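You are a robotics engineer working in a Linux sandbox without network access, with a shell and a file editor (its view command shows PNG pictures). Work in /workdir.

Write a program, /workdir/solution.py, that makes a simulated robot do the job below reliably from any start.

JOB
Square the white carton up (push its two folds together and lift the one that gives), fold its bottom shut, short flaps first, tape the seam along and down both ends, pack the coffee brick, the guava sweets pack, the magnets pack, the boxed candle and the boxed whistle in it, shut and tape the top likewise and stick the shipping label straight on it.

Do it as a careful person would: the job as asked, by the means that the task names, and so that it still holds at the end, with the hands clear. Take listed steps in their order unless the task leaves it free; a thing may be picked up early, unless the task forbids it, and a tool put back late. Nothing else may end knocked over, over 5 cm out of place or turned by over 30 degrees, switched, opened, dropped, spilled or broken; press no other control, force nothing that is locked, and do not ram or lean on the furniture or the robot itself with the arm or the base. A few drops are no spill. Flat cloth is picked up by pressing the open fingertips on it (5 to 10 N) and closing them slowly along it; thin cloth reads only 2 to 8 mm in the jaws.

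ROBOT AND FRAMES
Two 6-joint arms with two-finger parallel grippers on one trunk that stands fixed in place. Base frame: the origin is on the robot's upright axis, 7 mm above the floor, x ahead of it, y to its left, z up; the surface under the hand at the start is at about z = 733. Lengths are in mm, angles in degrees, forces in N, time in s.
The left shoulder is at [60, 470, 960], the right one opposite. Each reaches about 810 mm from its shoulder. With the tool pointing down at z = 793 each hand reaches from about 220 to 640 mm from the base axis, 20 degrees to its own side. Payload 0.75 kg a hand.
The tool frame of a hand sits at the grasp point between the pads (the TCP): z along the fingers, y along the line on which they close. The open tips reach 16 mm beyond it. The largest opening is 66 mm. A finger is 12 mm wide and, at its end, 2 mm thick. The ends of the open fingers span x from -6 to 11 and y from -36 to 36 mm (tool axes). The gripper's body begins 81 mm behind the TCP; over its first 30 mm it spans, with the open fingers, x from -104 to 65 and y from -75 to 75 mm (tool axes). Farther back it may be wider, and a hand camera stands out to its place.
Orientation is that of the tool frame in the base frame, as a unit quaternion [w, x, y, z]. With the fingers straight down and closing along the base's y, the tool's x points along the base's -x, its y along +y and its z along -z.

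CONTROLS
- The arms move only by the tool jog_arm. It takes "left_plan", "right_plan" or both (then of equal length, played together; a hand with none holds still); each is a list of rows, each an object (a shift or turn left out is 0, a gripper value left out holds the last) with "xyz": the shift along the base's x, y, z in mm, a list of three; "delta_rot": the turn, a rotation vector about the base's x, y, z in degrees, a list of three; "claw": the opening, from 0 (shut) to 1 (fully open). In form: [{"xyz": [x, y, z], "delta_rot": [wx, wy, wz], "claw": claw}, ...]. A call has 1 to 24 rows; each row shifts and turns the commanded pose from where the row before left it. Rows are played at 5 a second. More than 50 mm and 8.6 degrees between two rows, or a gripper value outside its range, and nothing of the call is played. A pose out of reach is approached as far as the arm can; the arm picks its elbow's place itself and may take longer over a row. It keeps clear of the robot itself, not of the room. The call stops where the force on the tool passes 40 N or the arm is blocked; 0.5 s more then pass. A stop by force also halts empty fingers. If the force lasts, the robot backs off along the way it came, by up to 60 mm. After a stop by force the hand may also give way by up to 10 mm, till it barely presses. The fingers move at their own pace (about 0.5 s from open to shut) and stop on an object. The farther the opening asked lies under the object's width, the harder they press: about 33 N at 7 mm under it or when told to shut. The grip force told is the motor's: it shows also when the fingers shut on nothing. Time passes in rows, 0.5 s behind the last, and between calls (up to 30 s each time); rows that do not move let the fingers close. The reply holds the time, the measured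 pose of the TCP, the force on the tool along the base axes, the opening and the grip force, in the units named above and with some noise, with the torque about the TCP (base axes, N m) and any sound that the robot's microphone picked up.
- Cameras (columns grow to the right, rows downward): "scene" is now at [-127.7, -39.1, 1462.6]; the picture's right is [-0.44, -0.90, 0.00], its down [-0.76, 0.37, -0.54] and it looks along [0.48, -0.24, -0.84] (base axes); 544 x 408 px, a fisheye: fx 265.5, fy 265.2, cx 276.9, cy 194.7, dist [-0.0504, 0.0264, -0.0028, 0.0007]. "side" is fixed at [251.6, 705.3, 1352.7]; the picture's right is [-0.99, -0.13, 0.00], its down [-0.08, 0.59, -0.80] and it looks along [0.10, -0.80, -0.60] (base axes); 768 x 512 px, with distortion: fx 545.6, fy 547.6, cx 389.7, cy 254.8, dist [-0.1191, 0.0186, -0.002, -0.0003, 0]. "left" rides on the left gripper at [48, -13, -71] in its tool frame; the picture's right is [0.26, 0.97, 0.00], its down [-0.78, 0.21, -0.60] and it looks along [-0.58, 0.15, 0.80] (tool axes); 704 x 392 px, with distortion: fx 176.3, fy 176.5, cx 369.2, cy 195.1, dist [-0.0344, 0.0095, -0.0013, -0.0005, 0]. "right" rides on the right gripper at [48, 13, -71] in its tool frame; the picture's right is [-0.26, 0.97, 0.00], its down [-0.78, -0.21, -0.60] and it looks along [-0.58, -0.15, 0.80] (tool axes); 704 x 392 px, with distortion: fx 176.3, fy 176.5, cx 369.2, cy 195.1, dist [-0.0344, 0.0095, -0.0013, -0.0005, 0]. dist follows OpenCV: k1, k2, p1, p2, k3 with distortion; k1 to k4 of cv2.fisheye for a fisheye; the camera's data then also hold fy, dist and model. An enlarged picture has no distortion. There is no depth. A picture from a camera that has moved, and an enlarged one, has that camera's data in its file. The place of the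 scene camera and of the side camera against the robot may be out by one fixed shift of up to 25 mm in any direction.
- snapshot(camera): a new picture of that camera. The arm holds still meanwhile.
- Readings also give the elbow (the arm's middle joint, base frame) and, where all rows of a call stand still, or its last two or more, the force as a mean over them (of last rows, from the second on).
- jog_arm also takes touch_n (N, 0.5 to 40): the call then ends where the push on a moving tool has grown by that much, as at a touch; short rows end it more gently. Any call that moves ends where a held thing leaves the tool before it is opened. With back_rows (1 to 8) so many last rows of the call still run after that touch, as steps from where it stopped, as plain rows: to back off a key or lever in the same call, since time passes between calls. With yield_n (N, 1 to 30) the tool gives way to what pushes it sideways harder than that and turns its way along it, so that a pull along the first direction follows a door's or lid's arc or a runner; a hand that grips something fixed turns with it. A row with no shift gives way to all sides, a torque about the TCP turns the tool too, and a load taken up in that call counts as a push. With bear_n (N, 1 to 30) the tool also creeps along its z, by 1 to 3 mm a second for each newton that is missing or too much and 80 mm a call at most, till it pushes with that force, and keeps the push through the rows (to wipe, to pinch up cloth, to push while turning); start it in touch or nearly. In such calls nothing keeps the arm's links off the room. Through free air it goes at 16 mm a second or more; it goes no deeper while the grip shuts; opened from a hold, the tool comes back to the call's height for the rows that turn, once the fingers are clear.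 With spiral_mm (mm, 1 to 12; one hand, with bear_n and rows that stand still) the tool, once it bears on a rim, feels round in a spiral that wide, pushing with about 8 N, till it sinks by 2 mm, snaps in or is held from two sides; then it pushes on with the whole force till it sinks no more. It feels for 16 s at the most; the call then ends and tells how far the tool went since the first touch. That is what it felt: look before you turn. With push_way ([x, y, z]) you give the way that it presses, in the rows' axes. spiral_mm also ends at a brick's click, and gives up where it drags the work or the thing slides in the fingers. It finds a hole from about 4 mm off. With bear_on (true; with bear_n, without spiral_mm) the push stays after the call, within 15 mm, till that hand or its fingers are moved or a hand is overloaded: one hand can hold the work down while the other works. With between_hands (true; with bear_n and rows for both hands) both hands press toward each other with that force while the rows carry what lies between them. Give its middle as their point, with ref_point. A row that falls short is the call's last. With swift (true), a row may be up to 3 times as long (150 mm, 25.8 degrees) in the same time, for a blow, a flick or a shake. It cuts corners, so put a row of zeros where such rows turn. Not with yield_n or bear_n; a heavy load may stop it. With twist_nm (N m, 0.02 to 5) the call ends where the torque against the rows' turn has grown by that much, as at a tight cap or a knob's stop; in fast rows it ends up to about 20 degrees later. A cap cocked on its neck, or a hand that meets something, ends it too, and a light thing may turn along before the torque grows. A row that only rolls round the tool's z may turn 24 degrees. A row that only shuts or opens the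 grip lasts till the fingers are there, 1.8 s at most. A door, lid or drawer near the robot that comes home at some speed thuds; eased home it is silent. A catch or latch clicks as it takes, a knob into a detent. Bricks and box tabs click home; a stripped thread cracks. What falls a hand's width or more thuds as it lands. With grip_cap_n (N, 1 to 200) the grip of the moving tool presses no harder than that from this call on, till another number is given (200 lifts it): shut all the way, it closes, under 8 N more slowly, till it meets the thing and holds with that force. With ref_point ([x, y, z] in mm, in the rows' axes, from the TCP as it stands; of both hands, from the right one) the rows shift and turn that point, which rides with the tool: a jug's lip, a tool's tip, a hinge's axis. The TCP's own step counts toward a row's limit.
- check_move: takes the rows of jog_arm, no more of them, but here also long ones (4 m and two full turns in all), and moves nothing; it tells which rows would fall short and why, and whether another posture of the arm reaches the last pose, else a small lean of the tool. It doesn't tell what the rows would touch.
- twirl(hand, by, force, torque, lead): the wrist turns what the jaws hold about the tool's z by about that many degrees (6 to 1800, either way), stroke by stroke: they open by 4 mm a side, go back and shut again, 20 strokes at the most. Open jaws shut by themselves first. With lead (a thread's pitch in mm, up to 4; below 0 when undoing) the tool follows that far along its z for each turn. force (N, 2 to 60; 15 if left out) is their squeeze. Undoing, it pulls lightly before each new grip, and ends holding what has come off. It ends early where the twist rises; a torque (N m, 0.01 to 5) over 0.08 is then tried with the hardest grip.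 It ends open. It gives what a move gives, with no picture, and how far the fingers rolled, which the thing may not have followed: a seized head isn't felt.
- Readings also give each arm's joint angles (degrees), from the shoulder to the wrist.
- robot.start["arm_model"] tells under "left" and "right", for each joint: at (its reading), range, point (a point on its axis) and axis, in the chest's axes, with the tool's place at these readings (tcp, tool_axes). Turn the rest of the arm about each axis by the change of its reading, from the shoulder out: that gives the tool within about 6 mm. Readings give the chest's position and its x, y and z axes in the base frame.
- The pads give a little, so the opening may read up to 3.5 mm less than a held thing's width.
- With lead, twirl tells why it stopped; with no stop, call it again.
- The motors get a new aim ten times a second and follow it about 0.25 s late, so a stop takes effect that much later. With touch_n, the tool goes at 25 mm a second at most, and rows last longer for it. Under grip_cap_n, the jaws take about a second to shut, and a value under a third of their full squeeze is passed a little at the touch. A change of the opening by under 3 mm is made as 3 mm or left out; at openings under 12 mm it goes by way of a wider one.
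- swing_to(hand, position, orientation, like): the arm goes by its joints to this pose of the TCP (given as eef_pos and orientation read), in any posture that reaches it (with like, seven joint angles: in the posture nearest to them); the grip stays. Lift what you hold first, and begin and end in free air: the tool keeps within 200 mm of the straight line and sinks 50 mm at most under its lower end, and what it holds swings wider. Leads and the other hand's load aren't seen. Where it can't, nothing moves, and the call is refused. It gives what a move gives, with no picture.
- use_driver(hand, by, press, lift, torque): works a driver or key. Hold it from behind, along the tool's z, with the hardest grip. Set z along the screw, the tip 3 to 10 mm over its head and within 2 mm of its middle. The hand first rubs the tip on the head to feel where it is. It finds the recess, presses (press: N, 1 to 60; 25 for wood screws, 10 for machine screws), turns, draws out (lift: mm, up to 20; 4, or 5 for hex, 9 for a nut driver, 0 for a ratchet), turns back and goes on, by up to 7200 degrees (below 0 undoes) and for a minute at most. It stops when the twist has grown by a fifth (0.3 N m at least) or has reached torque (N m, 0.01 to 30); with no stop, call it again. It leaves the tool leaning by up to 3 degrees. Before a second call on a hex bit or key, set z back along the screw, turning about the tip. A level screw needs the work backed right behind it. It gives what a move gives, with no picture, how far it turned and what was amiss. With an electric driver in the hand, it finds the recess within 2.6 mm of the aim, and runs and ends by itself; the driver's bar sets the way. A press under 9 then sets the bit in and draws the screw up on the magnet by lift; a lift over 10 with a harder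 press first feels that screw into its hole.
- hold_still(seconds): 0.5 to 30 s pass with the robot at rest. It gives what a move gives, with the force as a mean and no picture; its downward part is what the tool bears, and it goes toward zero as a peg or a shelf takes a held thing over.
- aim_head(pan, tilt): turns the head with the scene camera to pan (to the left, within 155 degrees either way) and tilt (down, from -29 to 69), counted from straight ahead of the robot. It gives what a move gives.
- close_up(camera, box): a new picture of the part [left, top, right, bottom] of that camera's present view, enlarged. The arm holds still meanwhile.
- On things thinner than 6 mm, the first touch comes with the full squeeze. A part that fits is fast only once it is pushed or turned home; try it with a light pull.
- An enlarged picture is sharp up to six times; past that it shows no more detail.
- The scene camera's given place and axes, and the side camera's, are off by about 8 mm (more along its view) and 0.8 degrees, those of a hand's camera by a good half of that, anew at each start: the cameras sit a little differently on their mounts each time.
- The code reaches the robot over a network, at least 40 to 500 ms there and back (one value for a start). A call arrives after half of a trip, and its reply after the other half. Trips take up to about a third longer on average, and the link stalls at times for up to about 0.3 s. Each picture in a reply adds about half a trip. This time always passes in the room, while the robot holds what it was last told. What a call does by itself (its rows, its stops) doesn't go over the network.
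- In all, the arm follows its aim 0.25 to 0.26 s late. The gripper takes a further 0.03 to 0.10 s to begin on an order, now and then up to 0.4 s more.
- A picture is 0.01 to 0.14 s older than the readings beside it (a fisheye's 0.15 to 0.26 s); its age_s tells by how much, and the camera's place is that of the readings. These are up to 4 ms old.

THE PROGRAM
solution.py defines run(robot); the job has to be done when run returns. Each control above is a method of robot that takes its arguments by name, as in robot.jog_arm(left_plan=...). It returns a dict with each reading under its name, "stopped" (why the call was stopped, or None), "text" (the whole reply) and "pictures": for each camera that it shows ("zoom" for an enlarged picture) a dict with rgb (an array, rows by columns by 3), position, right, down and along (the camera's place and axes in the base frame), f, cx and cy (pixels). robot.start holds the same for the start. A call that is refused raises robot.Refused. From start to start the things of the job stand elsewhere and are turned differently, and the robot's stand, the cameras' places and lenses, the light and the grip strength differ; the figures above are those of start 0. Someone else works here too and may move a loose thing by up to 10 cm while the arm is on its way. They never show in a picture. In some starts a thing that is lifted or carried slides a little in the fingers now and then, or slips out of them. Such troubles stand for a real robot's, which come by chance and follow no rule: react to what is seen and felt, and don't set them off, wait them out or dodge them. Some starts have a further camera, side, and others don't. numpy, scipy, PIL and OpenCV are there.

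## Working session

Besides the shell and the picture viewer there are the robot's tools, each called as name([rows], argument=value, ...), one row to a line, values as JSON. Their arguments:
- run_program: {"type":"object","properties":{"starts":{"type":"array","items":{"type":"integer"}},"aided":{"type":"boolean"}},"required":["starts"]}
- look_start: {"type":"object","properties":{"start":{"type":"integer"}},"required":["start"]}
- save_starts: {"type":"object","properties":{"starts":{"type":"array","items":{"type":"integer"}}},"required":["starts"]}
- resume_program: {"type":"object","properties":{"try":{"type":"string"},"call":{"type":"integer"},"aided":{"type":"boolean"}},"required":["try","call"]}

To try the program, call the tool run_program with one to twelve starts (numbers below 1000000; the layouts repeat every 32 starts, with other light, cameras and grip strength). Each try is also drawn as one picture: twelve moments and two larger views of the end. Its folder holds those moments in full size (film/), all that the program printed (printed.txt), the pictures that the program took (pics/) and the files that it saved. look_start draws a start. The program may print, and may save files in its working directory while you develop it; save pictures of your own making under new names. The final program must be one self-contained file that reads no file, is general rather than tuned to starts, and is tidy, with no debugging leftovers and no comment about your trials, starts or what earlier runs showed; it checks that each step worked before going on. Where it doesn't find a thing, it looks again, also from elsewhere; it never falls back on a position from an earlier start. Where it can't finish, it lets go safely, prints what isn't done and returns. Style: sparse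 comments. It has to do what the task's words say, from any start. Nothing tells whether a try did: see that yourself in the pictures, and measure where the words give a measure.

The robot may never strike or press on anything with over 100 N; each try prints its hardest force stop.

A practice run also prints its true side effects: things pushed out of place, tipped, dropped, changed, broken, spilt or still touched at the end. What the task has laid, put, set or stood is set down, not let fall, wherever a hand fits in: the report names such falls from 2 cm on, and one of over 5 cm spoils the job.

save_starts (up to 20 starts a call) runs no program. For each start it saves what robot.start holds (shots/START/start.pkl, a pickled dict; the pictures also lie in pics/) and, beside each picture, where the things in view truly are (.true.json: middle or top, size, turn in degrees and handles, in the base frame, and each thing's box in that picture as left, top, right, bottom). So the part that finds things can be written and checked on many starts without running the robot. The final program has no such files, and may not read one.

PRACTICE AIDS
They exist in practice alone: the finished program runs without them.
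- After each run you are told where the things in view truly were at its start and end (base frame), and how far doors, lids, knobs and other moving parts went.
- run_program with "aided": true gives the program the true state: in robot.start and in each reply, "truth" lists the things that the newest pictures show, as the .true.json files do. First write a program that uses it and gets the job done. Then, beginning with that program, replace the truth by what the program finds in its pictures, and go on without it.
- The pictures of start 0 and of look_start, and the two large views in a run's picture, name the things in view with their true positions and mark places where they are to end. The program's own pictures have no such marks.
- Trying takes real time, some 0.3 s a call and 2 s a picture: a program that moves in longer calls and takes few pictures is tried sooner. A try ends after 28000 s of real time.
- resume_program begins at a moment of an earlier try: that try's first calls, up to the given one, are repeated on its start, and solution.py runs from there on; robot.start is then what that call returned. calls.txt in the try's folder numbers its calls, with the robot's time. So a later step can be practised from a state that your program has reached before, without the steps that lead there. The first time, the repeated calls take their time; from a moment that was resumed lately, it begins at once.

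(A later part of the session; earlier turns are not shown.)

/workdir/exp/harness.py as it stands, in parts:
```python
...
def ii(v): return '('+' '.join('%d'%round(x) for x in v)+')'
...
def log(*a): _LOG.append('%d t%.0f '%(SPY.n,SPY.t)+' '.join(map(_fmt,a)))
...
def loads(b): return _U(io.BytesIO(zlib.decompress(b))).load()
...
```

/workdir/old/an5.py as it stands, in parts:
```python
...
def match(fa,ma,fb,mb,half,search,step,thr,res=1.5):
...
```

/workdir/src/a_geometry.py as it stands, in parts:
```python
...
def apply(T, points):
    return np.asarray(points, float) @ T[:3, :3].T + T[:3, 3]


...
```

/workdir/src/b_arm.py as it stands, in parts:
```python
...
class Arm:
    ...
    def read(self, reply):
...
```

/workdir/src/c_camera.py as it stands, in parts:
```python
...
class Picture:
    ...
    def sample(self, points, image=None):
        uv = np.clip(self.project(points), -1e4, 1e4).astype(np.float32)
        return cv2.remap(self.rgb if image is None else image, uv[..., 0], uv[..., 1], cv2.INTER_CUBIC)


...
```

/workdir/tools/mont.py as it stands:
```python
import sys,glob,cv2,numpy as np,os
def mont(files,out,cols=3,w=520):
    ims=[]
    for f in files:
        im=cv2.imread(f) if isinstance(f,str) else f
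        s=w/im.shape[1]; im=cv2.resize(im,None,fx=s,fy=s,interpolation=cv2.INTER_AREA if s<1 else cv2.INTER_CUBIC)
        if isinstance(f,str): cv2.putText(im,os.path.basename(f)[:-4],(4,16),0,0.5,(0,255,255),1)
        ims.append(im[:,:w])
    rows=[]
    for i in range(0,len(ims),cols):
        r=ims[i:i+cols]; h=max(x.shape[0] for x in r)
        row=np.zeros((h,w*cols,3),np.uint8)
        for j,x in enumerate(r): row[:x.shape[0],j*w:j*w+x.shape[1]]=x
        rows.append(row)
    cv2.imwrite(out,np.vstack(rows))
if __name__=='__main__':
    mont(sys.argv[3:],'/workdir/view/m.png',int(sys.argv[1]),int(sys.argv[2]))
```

```bash
cd /workdir; ls runs | tail -20
```

```text
101_start87
101_start88
102_start87
103_start87
104_start83
105_start83
106_start83
107_start83
108_start83
109_start83
110_start90
110_start91
110_start92
110_start93
110_start94
110_start95
110_start96
110_start97
110_start98
110_start99
```

```bash
cd /workdir && cat src/u_main.py; cat tools/snap.py; cat tools/wall1.py; cat tools/l.sh; cat tools/tr.py
```

```text
# ---------------------------------------------------------------- the job


def survey(job):
    job.survey()
    choose_places(job)


def open_carton(job):
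    if lying(job.carton) and (abs(job.skew) > 12 or max(job.upper[0], job.lower[0]) < 20):
        bring(job, slide_carton, job.places["squaring"], 16)
        square_up(job)


def stand_up(job):
    open_carton(job)
    if lying(job.carton):
        lift_carton(job, job.places["work"])


def shut_flaps(job):
    work = job.places["work"]
    if job.lower.any() and job.upper.max() < 15:
        bring(job, drag_open_carton, work, 14)
    if job.upper.min() < CREASED:
        return_gun(job)
        bring(job, lift_carton, work, 32)
        fold_flaps(job)
    if distance_from(job.carton, work) > 45:
        return_gun(job)
        bring(job, slide_carton, work, 22)


def tape_seam(job):
    left, right = job.body.arms
    if not job.tape_laid:
        if not job.gun_held:
            ready_gun(job, 70)
        shut_flaps(job)
        if not job.gun_held:
            pick_gun(job)
        if right.load and right.width > DEEP_WIDTH:
            pass_gun(job)
        if left.load:
            take_gun_deep(job)
        lay_tape(job)
        job.tape_laid = True
    return_gun(job)
    face_ends(job)
    taped, job.tape_laid = seam_is_taped(job), False
    if not taped:
        raise Failed("the tape does not cover the seam and both ends")


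def fill(job):
    """What only the right hand reaches is packed with the carton on that side."""
    for place in "packing", "work", "packing":
        bring(job, drag_open_carton, job.places[place], 35)
        for _ in range(15):
            if not job.things:
                return
            if not pack_one(job):
                break
    raise Failed(f"no hand can take the {next(iter(job.things))} to the carton")


def stick_label(job):
    if job.label_grip is None:
        take_label(job)
    if not job.label_laid:
        lay_label(job)
    press_label(job)
    job.park()
    if abs(heading(job.see_stuck_label()[:3, 0])) > 12:
        raise Failed("the label is not straight")


def tidy_up(job):
    return_gun(job)
    ready_gun(job, 35)
    job.park()


STEPS = {"find the things": survey, "make room": make_room, "square the carton up": open_carton, "stand it up": stand_up,
         "fold its bottom shut": shut_flaps, "tape its bottom": tape_seam, "turn it over": turn_over, "pack it": fill,
         "fold its top shut": shut_flaps, "tape its top": tape_seam, "stick the label on": stick_label, "put the tape gun back": tidy_up}


def let_go(job):
    """Frees the hands that hold nothing aloft, and backs them off."""
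    body = job.body
    body.call("hold_still", seconds=1)
    for arm in body.arms:
        if arm.opening > 0 or arm.width < 6 and (job.label_grip is None or job.label_laid):
            arm.held, arm.load, arm.bends = Arm.held, None, Arm.bends
        if not len(arm.held) and joint_distance(arm.aim, PARKED) > 10:
            body.grip(arm, 55 if 1 < arm.width < 6 else min(arm.width + 12, OPENING))
            any(succeeds(partial(body.line, arm, T, step=12)) for T in (backed(arm.target, 60), shifted(arm.target, 60 * Z)))


def recover(job):
    let_go(job)
    with suppress(Failed):
        job.see_carton(by=fit_flaps)
    if job.carried and len(job.carried[1].held):
        put(job, *job.carried, job.things[job.carried[0]][0], 70)
    job.carried = None
    job.park()
    job.look_round()


def attempt(job, step, tries=8):
    for k in range(tries):
        try:
            if k:
                recover(job)
            return step(job)
        except Failed as trouble:
            log("TROUBLE", trouble, where(trouble))
            if k == tries - 1:
                raise trouble


def give_up(job):
    for action in (recover, return_gun, let_go, Job.park):
        succeeds(partial(action, job))


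def run(robot):
    job, to_do = None, list(STEPS)
    try:
        body = Body(robot)
        job = Job(body, calibrate(body))
        while to_do:
            attempt(job, STEPS[to_do[0]])
            del to_do[0]
    except Failed as trouble:
        if job:
            give_up(job)
        print(f"Not done: {', '.join(to_do)} ({trouble}).")
import sys,glob,re
n=0
for p in sys.argv[1:]:
  for d in sorted(glob.glob(f'/workdir/runs/{p}*')):
    L=open(d+'/log.txt').read().split('\n'); on=False
    for i,l in enumerate(L):
        if 'aim (-138' in l: on=True; n+=1; pre=l
        if 'aim (142' in l or 'TROUBLE' in l: on=False
        if on and 'snap' in l: print(d[-11:],l[:4],l[l.index('heard'):][7:-2],'|',re.sub(r'.*aim','',L[i+1])[:75],'| pre',pre[pre.index('true'):][:32])
print(n)
# first wall of each taping
import sys,glob,re,pickle
for pat in sys.argv[1:]:
  for d in sorted(glob.glob('/workdir/runs/'+pat+'*')):
    out=[]; h=''; tr={n:r for n,k,r,kw in pickle.load(open(d+'/trace.pkl','rb'))}; g=0
    for l in open(d+'/log.txt'):
        if 'TEXT' in l and 'heard' in l: h='r'*l.count('rip')+'S'*l.count('snap')
        if ' deep ' in l: g=tr[int(l.split()[0])]['right_gripper_force']; out.append('| w'+l.split()[3][:4])
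        m=re.search(r'aim \((.*?)\) read \((.*?)\) (\S+) \((.*?)\) F \((.*?)\) ([\d.]+) \((.*?)\)',l)
        if m:
            if m[1]=='-128 0 -8': out.append('%s>%s,%s%s'%(m[2].split()[0][1:],m[4][1:].replace(' ',','),m[6][:4],h))
            h=''
    if out: print(d[-2:],'g%.0f'%g,*out[:12])
#!/bin/bash
# l.sh run from to
awk -v a=$2 -v b=$3 '$1>=a && $1<=b' /workdir/runs/$1/log.txt | grep -vE "${X:-easiest|see_label|see_gun|TEXT..stopped}" | sed -E 's/ t[0-9]+//; s/np.float64//g; s/ \(the readings.*one//' | cut -c1-${W:-140}
# tr.py run from to side [thing]: readings per call, tool in the thing's frame (ungauged truth)
import sys,pickle,zlib,glob,numpy as np
np.set_printoptions(precision=1,suppress=True,linewidth=200)
f=glob.glob(f'/workdir/runs/{sys.argv[1]}/trace*')[0]; b=open(f,'rb').read()
try: b=zlib.decompress(b)
except Exception: pass
s=sys.argv[4]
for n,k,r,kw in pickle.loads(b):
    if int(sys.argv[2])<=n<=int(sys.argv[3]):
        t=[(t['centre'],t['yaw'],t['tilt']) for t in r.get('truth') or [] if len(sys.argv)>5 and sys.argv[5] in t['name']]
        p=kw.get(s+'_plan') or []
        print(n,k[:4],r.get(s+'_eef_pos',''),'F',np.round(r.get(s+'_force',[])),r.get(s+'_gripper_width',''),len(p),np.sum([x.get('xyz',[0,0,0]) for x in p],0) if p else '',*t)
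```

```bash
cd /workdir && ls runs/110_start90 | head -60; grep -n "aim (-1[0-9][0-9] 0 -55\|heard" runs/110_start90/log.txt | cut -c1-220 | tail -50
```

```text
calls.txt
ck_flip_303.pkl
ck_fold1_171.pkl
ck_fold2_468.pkl
ck_label_739.pkl
ck_pack_415.pkl
ck_room_67.pkl
ck_square_119.pkl
ck_stand_133.pkl
ck_survey_44.pkl
ck_tape1_280.pkl
ck_tape2_676.pkl
ck_tidy_741.pkl
film
film.png
kp_0031_calib.pkl
kp_0036_see_carton.pkl
kp_0037_see_label.pkl
kp_0038_see_gun.pkl
kp_0039_see_thing.pkl
kp_0040_see_thing.pkl
kp_0041_see_thing.pkl
kp_0042_see_thing.pkl
kp_0043_see_thing.pkl
kp_0048_see_thing.pkl
kp_0060_see_held.pkl
kp_0066_see_thing.pkl
kp_0069_see_carton.pkl
kp_0076_see_carton.pkl
kp_0078_see_carton.pkl
kp_0103_see_carton.pkl
kp_0111_see_carton.pkl
kp_0116_see_carton.pkl
kp_0118_see_carton.pkl
kp_0122_see_carton.pkl
kp_0132_see_carton.pkl
kp_0136_see_carton.pkl
kp_0144_see_carton.pkl
kp_0151_see_carton.pkl
kp_0161_see_carton.pkl
kp_0170_see_carton.pkl
kp_0172_see_gun.pkl
kp_0176_see_gun.pkl
kp_0193_see_held_gun.pkl
kp_0201_see_held_gun.pkl
kp_0213_see_carton.pkl
kp_0216_see_carton.pkl
kp_0217_see_label.pkl
kp_0218_see_thing.pkl
kp_0219_see_thing.pkl
kp_0220_see_thing.pkl
kp_0221_see_thing.pkl
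kp_0222_see_thing.pkl
kp_0226_see_carton.pkl
kp_0233_see_carton.pkl
kp_0238_see_held_gun.pkl
kp_0247_see_held_gun.pkl
kp_0273_see_gun.pkl
kp_0276_see_carton.pkl
kp_0279_tape.pkl
75:234 t516 aim (-161 0 -55) read (-163 -1 -60) true (-170 -6 -54) F (-2 0 0) 12.70 (1 -3 0)
77:239 t523 aim (-138 0 -55) read (-141 -2 -46) true (-138 4 -39) F (0 -6 -7) 12.70 (1 -3 0)
78:240 t527 TEXT ['heard: rip, rip, rip']
80:241 t529 TEXT ['heard: rip']
85:249 t548 TEXT ['heard: rip, rip']
88:253 t559 TEXT ['heard: rip']
89:254 t565 TEXT ['heard: rip, rip, rip, rip']
93:259 t580 TEXT ['heard: rip']
96:261 t589 TEXT ['heard: rip, rip, rip']
99:263 t594 TEXT ['heard: snap']
174:527 t1216 aim (-161 0 -55) read (-163 1 -57) true (-166 3 -56) F (-1 -1 0) 12.70 (-2 -2 -1)
176:532 t1223 aim (-138 0 -55) read (-138 0 -53) true (-140 6 -50) F (0 -5 -8) 12.70 (-2 -2 -1)
177:533 t1227 TEXT ['heard: rip, snap, rip, snap, rip']
179:534 t1229 TEXT ['heard: rip']
184:542 t1248 TEXT ['heard: rip']
187:547 t1264 TEXT ['heard: snap, rip']
189:549 t1272 TEXT ['heard: snap']
191:551 t1277 TEXT ['heard: rip']
194:553 t1287 TEXT ['heard: rip']
196:554 t1288 TEXT ['heard: rip']
198:555 t1291 TEXT ['heard: snap']
221:632 t1472 aim (-161 0 -55) read (-160 0 -56) true (-166 -6 -48) F (0 -1 0) 12.70 (-2 -1 0)
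223:637 t1480 aim (-138 0 -55) read (-139 -3 -50) true (-139 0 -45) F (0 -5 -10) 12.70 (-2 -1 0)
224:638 t1484 TEXT ['heard: rip, rip, rip']
227:640 t1491 TEXT ['heard: rip']
231:647 t1504 TEXT ['heard: rip, rip']
234:652 t1520 TEXT ['heard: rip, rip, rip, rip']
237:656 t1533 TEXT ['heard: rip']
239:657 t1537 TEXT ['heard: rip']
241:658 t1538 TEXT ['heard: rip']
243:659 t1541 TEXT ['heard: snap']
```

```bash
cd /workdir && cat > tools/wall1b.py <<'EOF'
import sys,glob,re
for pat in sys.argv[1:]:
  for d in sorted(glob.glob('/workdir/runs/'+pat+'*')):
    L=open(d+'/log.txt').read().split('\n'); flipped=False
    for i,l in enumerate(L):
        if 'flip' in l.lower() and 'CK' in l.upper(): flipped=True
        if 'aim (-138 0 -55)' in l:
            tr=lambda s:re.search(r'true \((.*?)\) F \((.*?)\) \S+ \((.*?)\)',s).groups()
            out=[d[-11:],l.split()[0],'T' if flipped else 'B',tr(l)[0],'|']
            for m in L[i+1:i+6]:
                if 'heard' in m: out.append(''.join('r' if w=='rip' else 'S' for w in re.findall('rip|snap',m)))
                elif 'aim (-128' in m: out.append('%s F%s g%s |'%tr(m))
            print(*out)
EOF
python3 tools/wall1b.py 110; grep -n "trace_gun" -A16 exp/lib1.py | head -50
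```

```text
110_start90 239 B -138 4 -39 | rrr -139 7 -13 F-5 -2 -11 g2 -3 0 | r -113 7 17 F0 -2 -9 g2 -3 0 |
110_start90 532 T -140 6 -50 | rSrSr -136 9 -22 F-6 -2 -12 g-2 -2 -1 | r -138 10 -7 F-5 -1 -11 g-2 -2 -1 |
110_start90 637 T -139 0 -45 | rrr -135 4 -17 F-4 -1 -12 g-2 -1 0 | -135 0 0 F-6 0 -8 g-2 -1 0 | r
110_start91 273 B -135 1 -52 | r -133 6 -25 F-6 -1 -10 g-1 1 0 | r -133 3 -10 F-6 -2 -10 g-1 1 0 |
110_start92 341 B -135 1 -48 | rr -135 2 -23 F-5 -1 -10 g0 0 -1 | r -134 3 -8 F-4 -1 -10 g0 0 -1 |
110_start92 664 T -140 -1 -58 | rSr -133 -1 -22 F-4 0 -11 g-1 0 -1 | r -133 -1 -8 F-5 -1 -10 g-1 0 -1 |
110_start93 197 B -135 4 -51 | rr -133 4 -26 F-6 -1 -10 g0 1 -1 | r -132 6 -11 F-7 -1 -10 g0 1 -1 |
110_start93 511 T -134 -1 -49 | rSrSr -133 1 -20 F-7 0 -11 g-1 1 -1 | r -134 3 -7 F-9 0 -12 g-1 1 -1 |
110_start94 305 B -136 3 -52 | r -135 3 -27 F-8 -1 -10 g0 0 -1 | r -135 3 -13 F-7 -2 -11 g0 0 -1 |
110_start94 594 T -137 -5 -54 | rSr -135 -4 -24 F-6 0 -11 g-1 0 0 | r -134 -3 -11 F-6 0 -11 g-1 0 0 |
110_start95 255 B -137 7 -49 | rr -134 11 -23 F-6 -1 -11 g0 0 0 | r -135 10 -10 F-4 0 -10 g0 0 0 |
110_start95 536 T -138 0 -51 | rSrSr -135 2 -25 F-5 0 -11 g0 1 -1 | r -133 4 -10 F-4 1 -10 g0 1 -1 |
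110_start96 272 B -138 4 -50 | rr -136 5 -26 F-5 -1 -10 g2 -1 -1 | r -136 3 -12 F-5 -1 -10 g2 -1 -1 |
110_start97 234 B -137 10 -55 | r -131 11 -22 F-6 -2 -10 g-1 2 -1 | r -133 9 -10 F-7 -2 -10 g-1 2 -1 |
110_start97 557 T -135 -2 -51 | rSr -134 0 -23 F-7 0 -12 g-1 0 0 | r -133 0 -9 F-7 -1 -11 g-1 0 0 |
110_start98 268 B -134 6 -49 | rr -134 7 -23 F-5 0 -10 g-1 0 -1 | r -134 7 -9 F-6 -2 -10 g-1 0 -1 |
110_start99 328 B -136 1 -45 | rrr -133 1 -19 F-5 -2 -11 g-1 1 0 | -134 0 -6 F-5 -1 -11 g-1 1 0 |
110_start99 636 T -135 1 -56 | rrSr -134 1 -30 F-6 0 -11 g-1 0 -1 | r -134 1 -17 F-5 0 -11 g-1 0 -1 |
67:def trace_gun(job,grip):
68-    R=job.body.right; K=inv(job.lid); G=R.pose@inv(grip)
69-    log('aim',ii(apply(K@R.target@inv(grip),ROLLER)),'read',ii(apply(K@G,ROLLER)),'true' if 'red tape gun' in SPY.fresh else '?',ii(apply(K@tgun(G),ROLLER)),'F',ii(K[:3,:3]@R.force),R.width,ii(offset(job.carton,kframe())[[0,1,5]]))
70-def trace_thing(job,n,place,arm):
71-    t=SPY.T[n]; log(n,'' if n in SPY.fresh else '?','in K',ii(apply(inv(job.carton),t['centre'])),'want',ii(apply(inv(job.carton),place[:3,3])),'yaw',wrap(t['yaw']-heading(job.carton[:3,0]),180),'tilt',t['tilt'],'e',ii(err(arm)),arm.width,'carton',ii(offset(job.carton,kframe())[[0,1,5]]))
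72-def trace_flaps(job,t):
73-    L,R=job.body.arms; log(t,angles().split(' at')[0],ii(offset(job.carton,kframe())[[0,1,2,5]]),'e',ii(err(L)[:3]),ii(err(R)[:3]),'F',ii(L.force),ii(R.force),L.width,R.width)
74-def trace_label(job,t):
75-    b=job.body; L,R=b.arms; l=SPY.T['shipping label']; K=inv(job.lid); log(t,'' if 'shipping label' in SPY.fresh else '?',apply(K,l['centre']),'yaw %.0f'%wrap(l['yaw']+90-heading(job.lid[:3,0]),180),'tilt',l['tilt'],vec(*l['foot_top_z'])-job.lid[2,3],'tips',ii(apply(K@L.pose,[3,0,16])),ii(apply(K@R.pose,[3,0,16])),'F',ii(L.force),ii(R.force),R.width,{k:v for k,v in l.items() if k not in('name','centre','size','yaw','tilt','foot_top_z')})
76-def trace_tape(job,pictures,cover):
77-    log('tape',*map(ii,100*np.array(cover))); keep('tape',job.lid,[(dict(p.data,rgb=p.rgb),p.pose) for p in pictures])
78-    s=np.arange(-200,200,.5); u=np.arange(-50,50,.5)[:,None]; e=np.maximum(np.abs(s)-124,0)
79-    P=apply(job.lid,np.stack([-np.clip(s,-124,124)+0*u,u+0*s,-e+0*u],-1)); im=np.where((s<-124)[:,None],pictures[1].sample(P),np.where((s>124)[:,None],pictures[2].sample(P),pictures[0].sample(P)))[...,::-1].copy()
80-    im[100,::6]=255,255,0; im[::6,[72,112,152,648,688,728]]=255,255,0; cv2.imwrite('v_%04d_tape.jpg'%SPY.n,im)
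```

```bash
cd /workdir && ls runs/110_start9*/v_*_tape.jpg; python3 tools/mont.py 2 800 runs/110_start9[02345]/v_*_tape.jpg
```

```text
runs/110_start90/v_0279_tape.jpg
runs/110_start90/v_0570_tape.jpg
runs/110_start90/v_0675_tape.jpg
runs/110_start91/v_0311_tape.jpg
runs/110_start92/v_0379_tape.jpg
runs/110_start92/v_0703_tape.jpg
runs/110_start93/v_0233_tape.jpg
runs/110_start93/v_0548_tape.jpg
runs/110_start94/v_0343_tape.jpg
runs/110_start94/v_0633_tape.jpg
runs/110_start95/v_0293_tape.jpg
runs/110_start95/v_0574_tape.jpg
runs/110_start96/v_0310_tape.jpg
runs/110_start97/v_0271_tape.jpg
runs/110_start97/v_0594_tape.jpg
runs/110_start98/v_0307_tape.jpg
runs/110_start99/v_0368_tape.jpg
runs/110_start99/v_0674_tape.jpg
```

View /workdir/view/m.png

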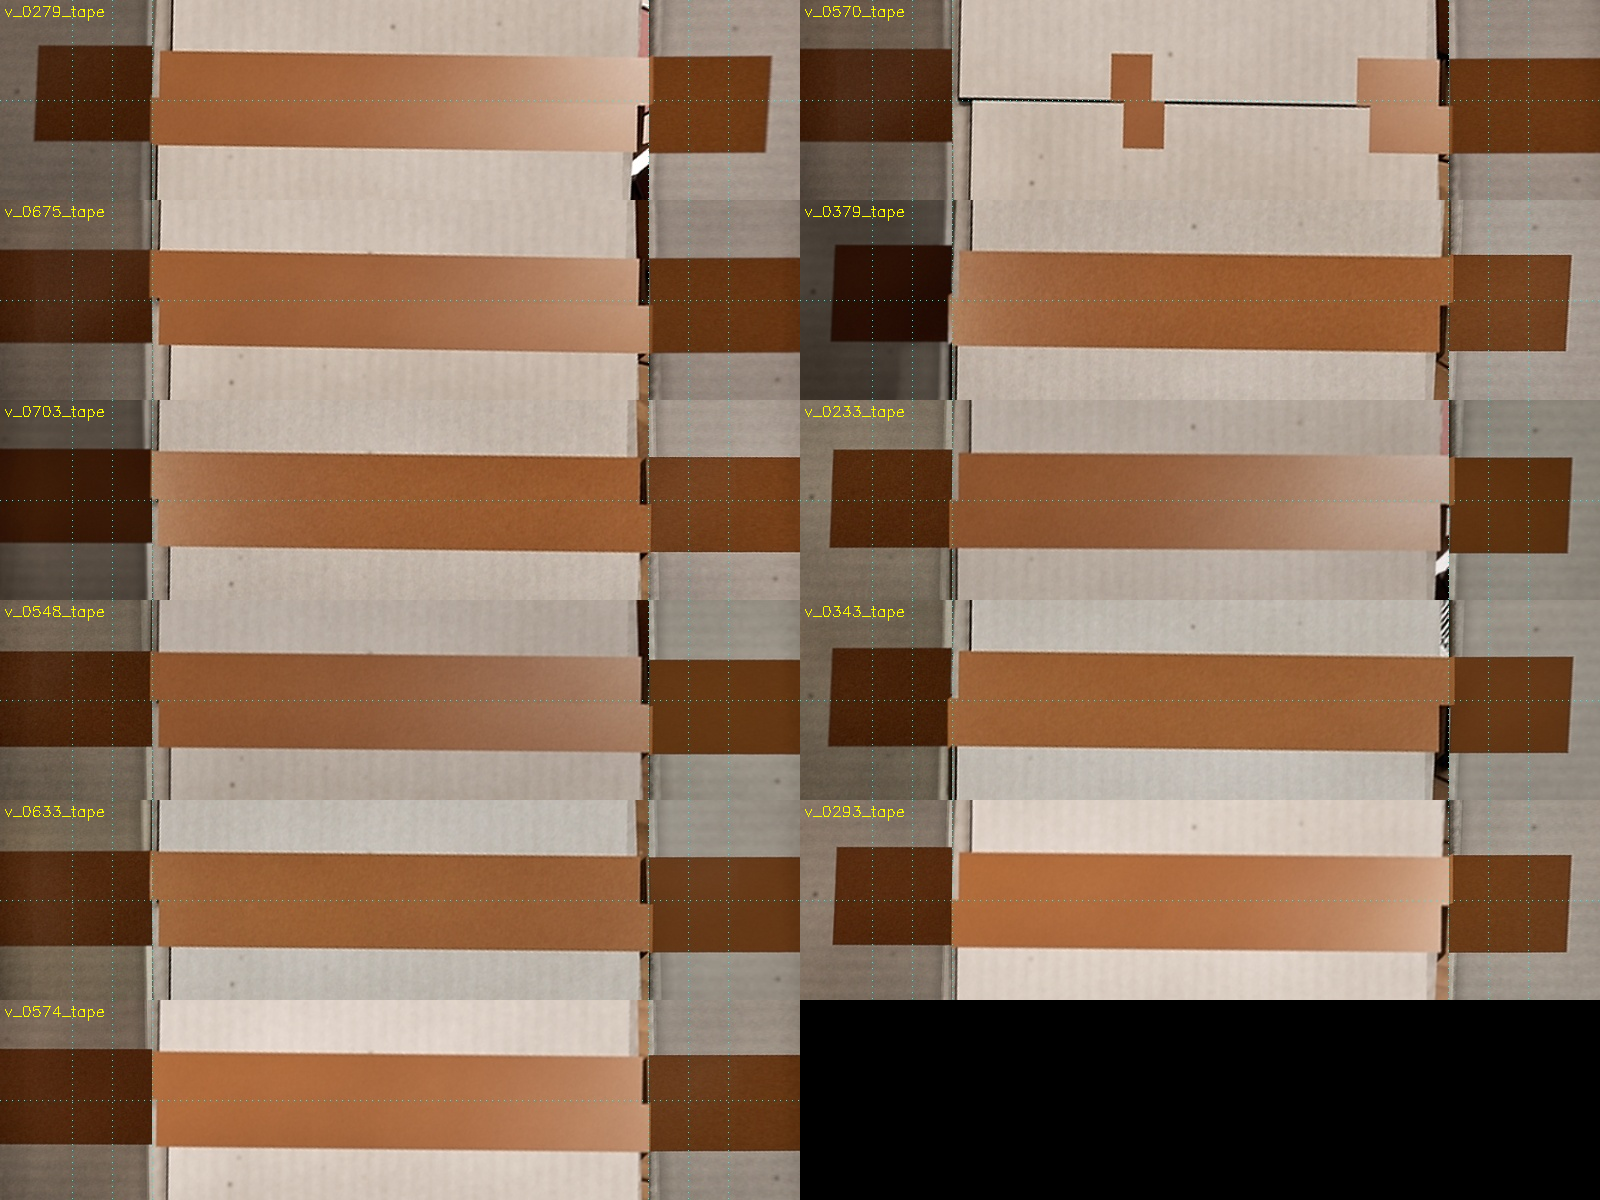

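```bash
cd /workdir; cat src/c_camera.py; cat tools/vis.py | head -30; ls tools; grep -n "def keep" -A8 exp/*.py
```

```text
# ---------------------------------------------------------------- pictures


class Picture:
    def __init__(self, data):
        self.data = data
        self.rgb = np.ascontiguousarray(data["rgb"], np.uint8)
        self.focal = vec(data["f"], data.get("fy", data["f"]))
        self.centre = vec(data["cx"], data["cy"])
        self.dist = data.get("dist")
        R = np.stack([data["right"], data["down"], data["along"]], 1)
        self.pose = self.read_pose = pose(data["position"], rot(rotvec(R)))
        self.read_q = None
        self.balanced = self.spheres = None
        self.boxes = []

    def copy(self):
        return Picture(self.data)

    @property
    def eye(self):
        return self.pose[:3, 3]

    def project(self, points, T=None):
        c = apply(inv(self.pose if T is None else T), points)
        depth = np.maximum(c[..., 2], 1e-3)
        x, y, k = c[..., 0] / depth, c[..., 1] / depth, self.dist
        r2 = x * x + y * y
        if k is not None and self.data.get("model") == "fisheye":
            r = np.sqrt(r2) + 1e-12
            t = np.arctan(r)
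            scale = t * np.polyval([k[3], k[2], k[1], k[0], 1], t * t) / r
            x, y = x * scale, y * scale
        elif k is not None:
            r2 = np.minimum(r2, 9)
            scale = np.polyval([k[4], k[1], k[0], 1], r2)
            skew = 2 * (k[2] * np.clip(y, -3, 3) + k[3] * np.clip(x, -3, 3))
            x, y = x * (scale + skew) + k[3] * r2, y * (scale + skew) + k[2] * r2
        return np.stack([x, y], -1) * self.focal + self.centre

    def on_level(self, uv, z, T=None):
        """Where the rays through pixels of an enlarged picture meet a level plane."""
        T = self.pose if T is None else T
        xy = (np.asarray(uv, float) - self.centre) / self.focal
        rays = np.concatenate([xy, np.ones_like(xy[..., :1])], -1) @ T[:3, :3].T
        return T[:3, 3] + rays * ((z - T[2, 3]) / rays[..., 2:])

    def hidden(self, points):
        """Which points lie behind the robot or another thing."""
        rays = points.reshape(-1, 3) - self.eye
        length = norm(rays, axis=1)[:, None]
        centres, radii = self.spheres[0] - self.eye, self.spheres[1]
        distance = norm(centres, axis=1)
        along = np.float32(rays / length) @ np.float32(centres.T)
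        hidden = ((along > np.sqrt(np.abs(distance**2 - radii**2))) & (along + radii / 2 < length) & (distance > radii + 12)).any(1)
        for T, size in self.boxes:
            hidden |= block(size, "", piece=9999).hit(T, self.eye, rays)[0] < 0.995
        return hidden.reshape(points.shape[:-1])

    def sample(self, points, image=None):
        uv = np.clip(self.project(points), -1e4, 1e4).astype(np.float32)
        return cv2.remap(self.rgb if image is None else image, uv[..., 0], uv[..., 1], cv2.INTER_CUBIC)


class Plan:
    """A grid on a level plane, for views from straight above."""

    def __init__(self, z, low=(100, -750), high=(860, 620), cell=1.5):
        self.z, self.low, self.cell = z, vec(*low), cell
        rows, columns = np.indices(np.int32((vec(*high) - low) / cell))
        self.points = self.point(rows, columns)

    def point(self, row, column):
        return np.stack([self.low[0] + row * self.cell, self.low[1] + column * self.cell, 0.0 * row + self.z], -1)


def blur(image, sigma):
    return cv2.GaussianBlur(image, (0, 0), sigma)


def hsv(rgb):
    return np.moveaxis(cv2.cvtColor(rgb, cv2.COLOR_RGB2HSV).astype(float), -1, 0)
exec(open('/workdir/tools/load.py').read())
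def woodof(ps):
    v=np.concatenate([p.rgb.reshape(-1,1,3) for p in ps]); h,s,l=hsv(v); return np.median(v[(h>=10)&(h<=20)&(s>70)&(s<170)&(l>60)],0)
AL,AR=arms()
def prep(p,wood,ql=PARKED,qr=PARKED,wl=66,wr=66,boxes=()):
    p.balanced=np.float32(p.rgb*WOOD/wood); a,b=arm_spheres(AL,ql,wl),arm_spheres(AR,qr,wr); p.spheres=(np.r_[a[0][0],b[0][0]],np.r_[a[1],b[1]]); p.boxes=[PLATFORM,*boxes]; return p
def sheet(ims,n,name='m',k=1):
    ims=[cv2.resize(i,None,fx=k,fy=k,interpolation=cv2.INTER_AREA) for i in ims]
    h,w=max(i.shape[0] for i in ims),max(i.shape[1] for i in ims); ims=[cv2.copyMakeBorder(i,0,h-i.shape[0],0,w-i.shape[1],0) for i in ims]; ims+=[ims[0]*0]*(-len(ims)%n)
    cv2.imwrite(f'/workdir/view/{name}.png',np.vstack([np.hstack(ims[i:i+n]) for i in range(0,len(ims),n)]))
def again(pat,ims=None,**more):
    """repeats the kept see_* calls with the present code"""
    global SPY
    class S: n=t=0
    for f in sorted(glob.glob('/workdir/runs/'+pat)):
        SPY=S(); (before,looks),SPY.T=loads(open(f,'rb').read()); SPY.fresh=set(SPY.T); SPY.T.setdefault('right wall',{'now':90}); job,m,a,k=loads(before); k.pop('flaps',0) and k.update(by=fit_flaps); k.update(more); _RATIO.clear(); _OV.clear()
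        def look(c,*_,**__):
            if not looks: raise Failed('no more pictures')
            c,p=looks.pop(0); p.balanced=np.float32(p.rgb*job.body.balance[c]); return p
        job.look=look; job.park=lambda *a:None
        try: v=versus(job,m,a,getattr(Job,m)(job,*a,**k))
        except (Failed,ValueError) as e: v=(str(e)[:30],)
        print(f[14:-4].replace('/kp_',' ').replace('start',''),*_RATIO,*v)
        if ims is not None: ims+=_OV
build.py
cal.py
carry.py
cerr.py
d.sh
dry.py
dryall.py
fake.py
fallen.py
final.py
fmap.py
fric.py
fromck.py
g.py
g2.py
gpick.py
kp.py
l.sh
lab.py
last.sh
lay.py
layouts.py
load.py
mkjobs.py
mont.py
multi.sh
ratio.py
s.sh
skew.py
skew2.py
slidetest.py
snap.py
stands.py
sub.py
top.py
tr.py
truth.py
vis.py
wall1.py
wall1b.py
wall2.py
wmap.py
exp/harness.py:50:def keep(name,*o): open('kp_%04d_%s.pkl'%(SPY.n,name),'wb').write(dumps((o,{k:SPY.T[k] for k in SPY.fresh})))
exp/harness.py-51-def shot(b,name,cam='side',at=None,size=300):
exp/harness.py-52-    if cam=='side':
exp/harness.py-53-        if at is None: rgb=SPY.snapshot(camera='side')['pictures']['side']['rgb']
exp/harness.py-54-        else:
exp/harness.py-55-            v=b.views['side']; uv=np.clip(v.project(box_corners([size*.6]*3)+at),0,[768,512])
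exp/harness.py-56-            rgb=SPY.close_up(camera='side',box=[int(x) for x in np.r_[uv.min(0),uv.max(0)]])['pictures']['zoom']['rgb']
exp/harness.py-57-    else: rgb=(b.snapshot(cam) if at is None else b.close_up(cam,box_corners([size*.6]*3)+at)).rgb
exp/harness.py-58-    cv2.imwrite('v_%04d_%s.jpg'%(SPY.n,name),np.array(rgb,np.uint8)[...,::-1])
```

```bash
cd /workdir && cat tools/load.py; cat > /tmp/t1.py <<'EOF'
exec(open('/workdir/tools/load.py').read())
for f in sorted(glob.glob('/workdir/runs/110*/kp_*_tape.pkl')+glob.glob('/workdir/runs/09[2-4]*/kp_*_tape.pkl')):
    try: (lid,ps),T=loads(open(f,'rb').read())
    except Exception as e: print(f,e); continue
    pics=[]
    for d,T in ps:
        p=Picture(d); p.pose=T; pics.append(p)
    st=[((x,0,1),(x+14,0,1)) for x in np.linspace(-114,100,12)]
    def contrast(picture, stretch):
        points = apply(lid, np.linspace(*stretch, 6)[:, None] + np.outer([-10, 10, -44, 44], Y))
        red, _, blue = np.float32(picture.sample(points)).T
        brown = np.median((red - blue) / (red + blue + 20), 1)
        return (brown[:2].mean() - brown[2:].mean())
    C=np.array([[contrast(p,s) for s in st] for p in pics]).max(0)
    print(f[14:-9].replace('start','').replace('/kp_',' '),ii(100*C) if C.min()<.1 else '%.0f'%(100*C.min()),end='; ')
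EOF
python3 /tmp/t1.py
```

```text
import glob,pickle,sys,json,time
sys.path.insert(0,'/workdir/tools')
from truth import *
from mont import mont
for _f in sorted(glob.glob('/workdir/src/*.py')): exec(compile(open(_f).read(),_f,'exec'))
np.set_printoptions(precision=2,suppress=True,linewidth=200)
exec(open('/workdir/exp/harness.py').read()); exec(open('/workdir/exp/lib1.py').read()); SPY=None
np.set_printoptions(precision=2,suppress=True,linewidth=200)
def kept(pat): return [loads(open(f,'rb').read()) for f in sorted(glob.glob('/workdir/runs/'+pat))]
def ortho(p,F,xr,yr,z,res=4,grid=10):
    xs=np.arange(xr[0],xr[1],1/res); ys=np.arange(yr[1],yr[0],-1/res)
    P=np.stack([*np.meshgrid(xs,ys),np.full((len(ys),len(xs)),z)],-1)
    im=p.sample(apply(F,P))[...,::-1].copy(); ov=im.copy()
    for x in range(xr[0],xr[1],grid):
        cv2.line(ov,(int((x-xr[0])*res),0),(int((x-xr[0])*res),9999),(255,255,0),1)
        if x%(2*grid)==0:
            for i in(im,ov): cv2.putText(i,str(x),(int((x-xr[0])*res),12),0,.4,(255,255,255))
    for y in range(yr[0],yr[1],grid):
        cv2.line(ov,(0,int((yr[1]-y)*res)),(9999,int((yr[1]-y)*res)),(255,255,0),1)
        if y%(2*grid)==0:
            for i in(im,ov): cv2.putText(i,str(y),(0,int((yr[1]-y)*res)),0,.4,(255,255,255))
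    return cv2.addWeighted(im,.7,ov,.3,0)
def arms():
    st=start(0); A=Arm('left',st),Arm('right',st)
    for a in A: a.aim=PARKED
    return A
def draw(sph,boxes,at=(380,0,900),k=.75,size=(520,440),views=((0,90),(0,0),(90,0)),text=''):
    out=[]
    for az,el in views:
        R=rz(az)@ry(el); right,up,dep=-R[:,1],R[:,2],R[:,0]
        im=np.full((size[1],size[0],3),255,np.uint8)
        px=lambda P:np.int32(np.c_[(P-at)@right*k+size[0]/2,-(P-at)@up*k+size[1]/2])
        for (c,r),col in zip(sph,((200,120,60),(60,60,200))):
            c=c.reshape(-1,3); r=np.resize(r,len(c)); g=gaps(c,r,boxes)
            for p,rr,gg in zip(px(c),r,g): cv2.circle(im,tuple(map(int,p)),max(1,int(rr*k)),col if gg>-1 else (255,0,255),1 if gg>-1 else 2)
        for T,s in boxes:
            P=px(apply(T,box_corners(s)))
            for i in range(8):
                for b_ in(1,2,4):
                    if not i&b_: cv2.line(im,tuple(map(int,P[i])),tuple(map(int,P[i|b_])),(0,0,0))
        cv2.putText(im,text,(3,14),0,.5,(0,100,0)); im[-1]=0; im[:,-1]=0; out.append(im)
    return np.hstack(out)
def replay(run,ck):
    global SPY
    class S: T={}; fresh=set(); n=0; t=0
    SPY=S(); st,SPY.T=loads(open(glob.glob(f'/workdir/runs/{ck}')[0],'rb').read()); b=st[0]
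    for n,k,r,kw in pickle.load(open(glob.glob(f'/workdir/runs/{run}*/trace.pkl')[0],'rb')):
        Spy.note(SPY,r); SPY.n=n; SPY.t=r.get('time_s',0)
        if 'left_eef_pos' in r:
            for a in b.arms: a.read(r)
            yield n,k,b,kw
092_65 0247 38; 092_65 0354 37; 092_67 0306 39; 092_67 0563 36; 092_68 0236 38; 092_68 0561 33; 092_69 0267 35; 092_69 0378 36; 092_69 0483 37; 092_70 0337 37; 092_71 0298 35; 092_71 0408 35; 092_71 0716 35; 092_73 0358 39; 092_73 0621 40; 092_74 0316 39; 092_74 0620 38; 092_75 0355 39; 092_75 0625 39; 093_77 0281 39; 093_77 0411 39; 093_77 0780 38; 093_79 0284 39; 093_80 0346 36; 093_80 0685 35; 093_81 0256 38; 093_81 0601 38; 093_82 0235 39; 093_82 0350 38; 093_82 0465 38; 093_82 0873 34; 093_83 0243 38; 093_83 0515 39; 093_85 0235 39; 093_85 0350 39; 093_85 0459 39; 093_86 0394 37; 093_86 0737 (40 42 43 42 42 41 41 39 35 26 0 32); 094_76 0842 40; 094_78 0331 38; 094_78 0618 39; 094_79 0258 39; 094_79 0592 40; 094_84 0238 38; 094_84 0583 34; 094_85 0233 40; 094_85 0615 36; 094_87 0294 36; 094_88 0321 39; 094_88 0663 40; 094_89 0239 40; 094_89 0578 41; 110_90 0279 36; 110_90 0570 (42 30 0 0 0 0 1 38 1 0 0 6); 110_90 0675 37; 110_91 0311 31; 110_92 0379 31; 110_92 0703 33; 110_93 0233 37; 110_93 0548 36; 110_94 0343 39; 110_94 0633 38; 110_95 0293 38; 110_95 0574 38; 110_96 0310 (43 44 45 44 45 43 42 41 6 9 31 41); 110_97 0271 40; 110_97 0594 39; 110_98 0307 39; 110_99 0368 38; 110_99 0674 37; 
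```

```bash
cd /workdir && cat > /tmp/t2.py <<'EOF'
import glob,re,numpy as np
o=[]
for d in sorted(glob.glob('/workdir/runs/110*')+glob.glob('/workdir/runs/09[3-4]*')):
    for l in open(d+'/log.txt'):
        if re.match(r'\d+ t\d+ tape \(',l):
            C=np.array([[int(x) for x in g.split()] for g in re.findall(r'\((.*?)\)',l)]).max(0)
            o.append('%s:%s'%(d[-2:],','.join(map(str,C[-4:]))))
print(*o)
EOF
python3 /tmp/t2.py
```

```text
77:51,5,48,48 77:50,51,48,49 77:50,49,45,36 79:51,50,47,46 80:48,46,45,22 80:44,47,44,22 81:49,49,43,41 81:50,49,38,32 82:51,50,0,0 82:51,51,3,1 82:50,50,48,48 82:51,50,43,34 83:51,51,47,48 83:50,50,46,46 85:51,52,3,0 85:51,51,4,0 85:51,51,51,51 86:51,51,49,49 86:49,49,23,37 76:47,48,0,0 78:48,44,47,46 78:43,46,45,45 79:50,51,49,46 79:50,50,38,31 84:50,52,48,8 84:51,50,46,40 85:51,52,51,50 85:50,50,50,48 87:49,48,41,40 88:51,51,49,49 88:52,52,38,34 89:51,51,52,51 89:52,51,47,39 90:50,51,48,47 90:50,50,40,32 90:51,50,42,34 91:44,43,45,43 92:44,43,44,43 92:44,46,47,48 93:53,53,48,49 93:51,52,47,44 94:48,47,48,49 94:46,46,46,38 95:47,46,50,47 95:44,47,46,42 96:50,50,49,46 97:51,52,49,48 97:51,51,47,47 98:49,49,46,47 99:50,50,48,46 99:48,47,41,32
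```

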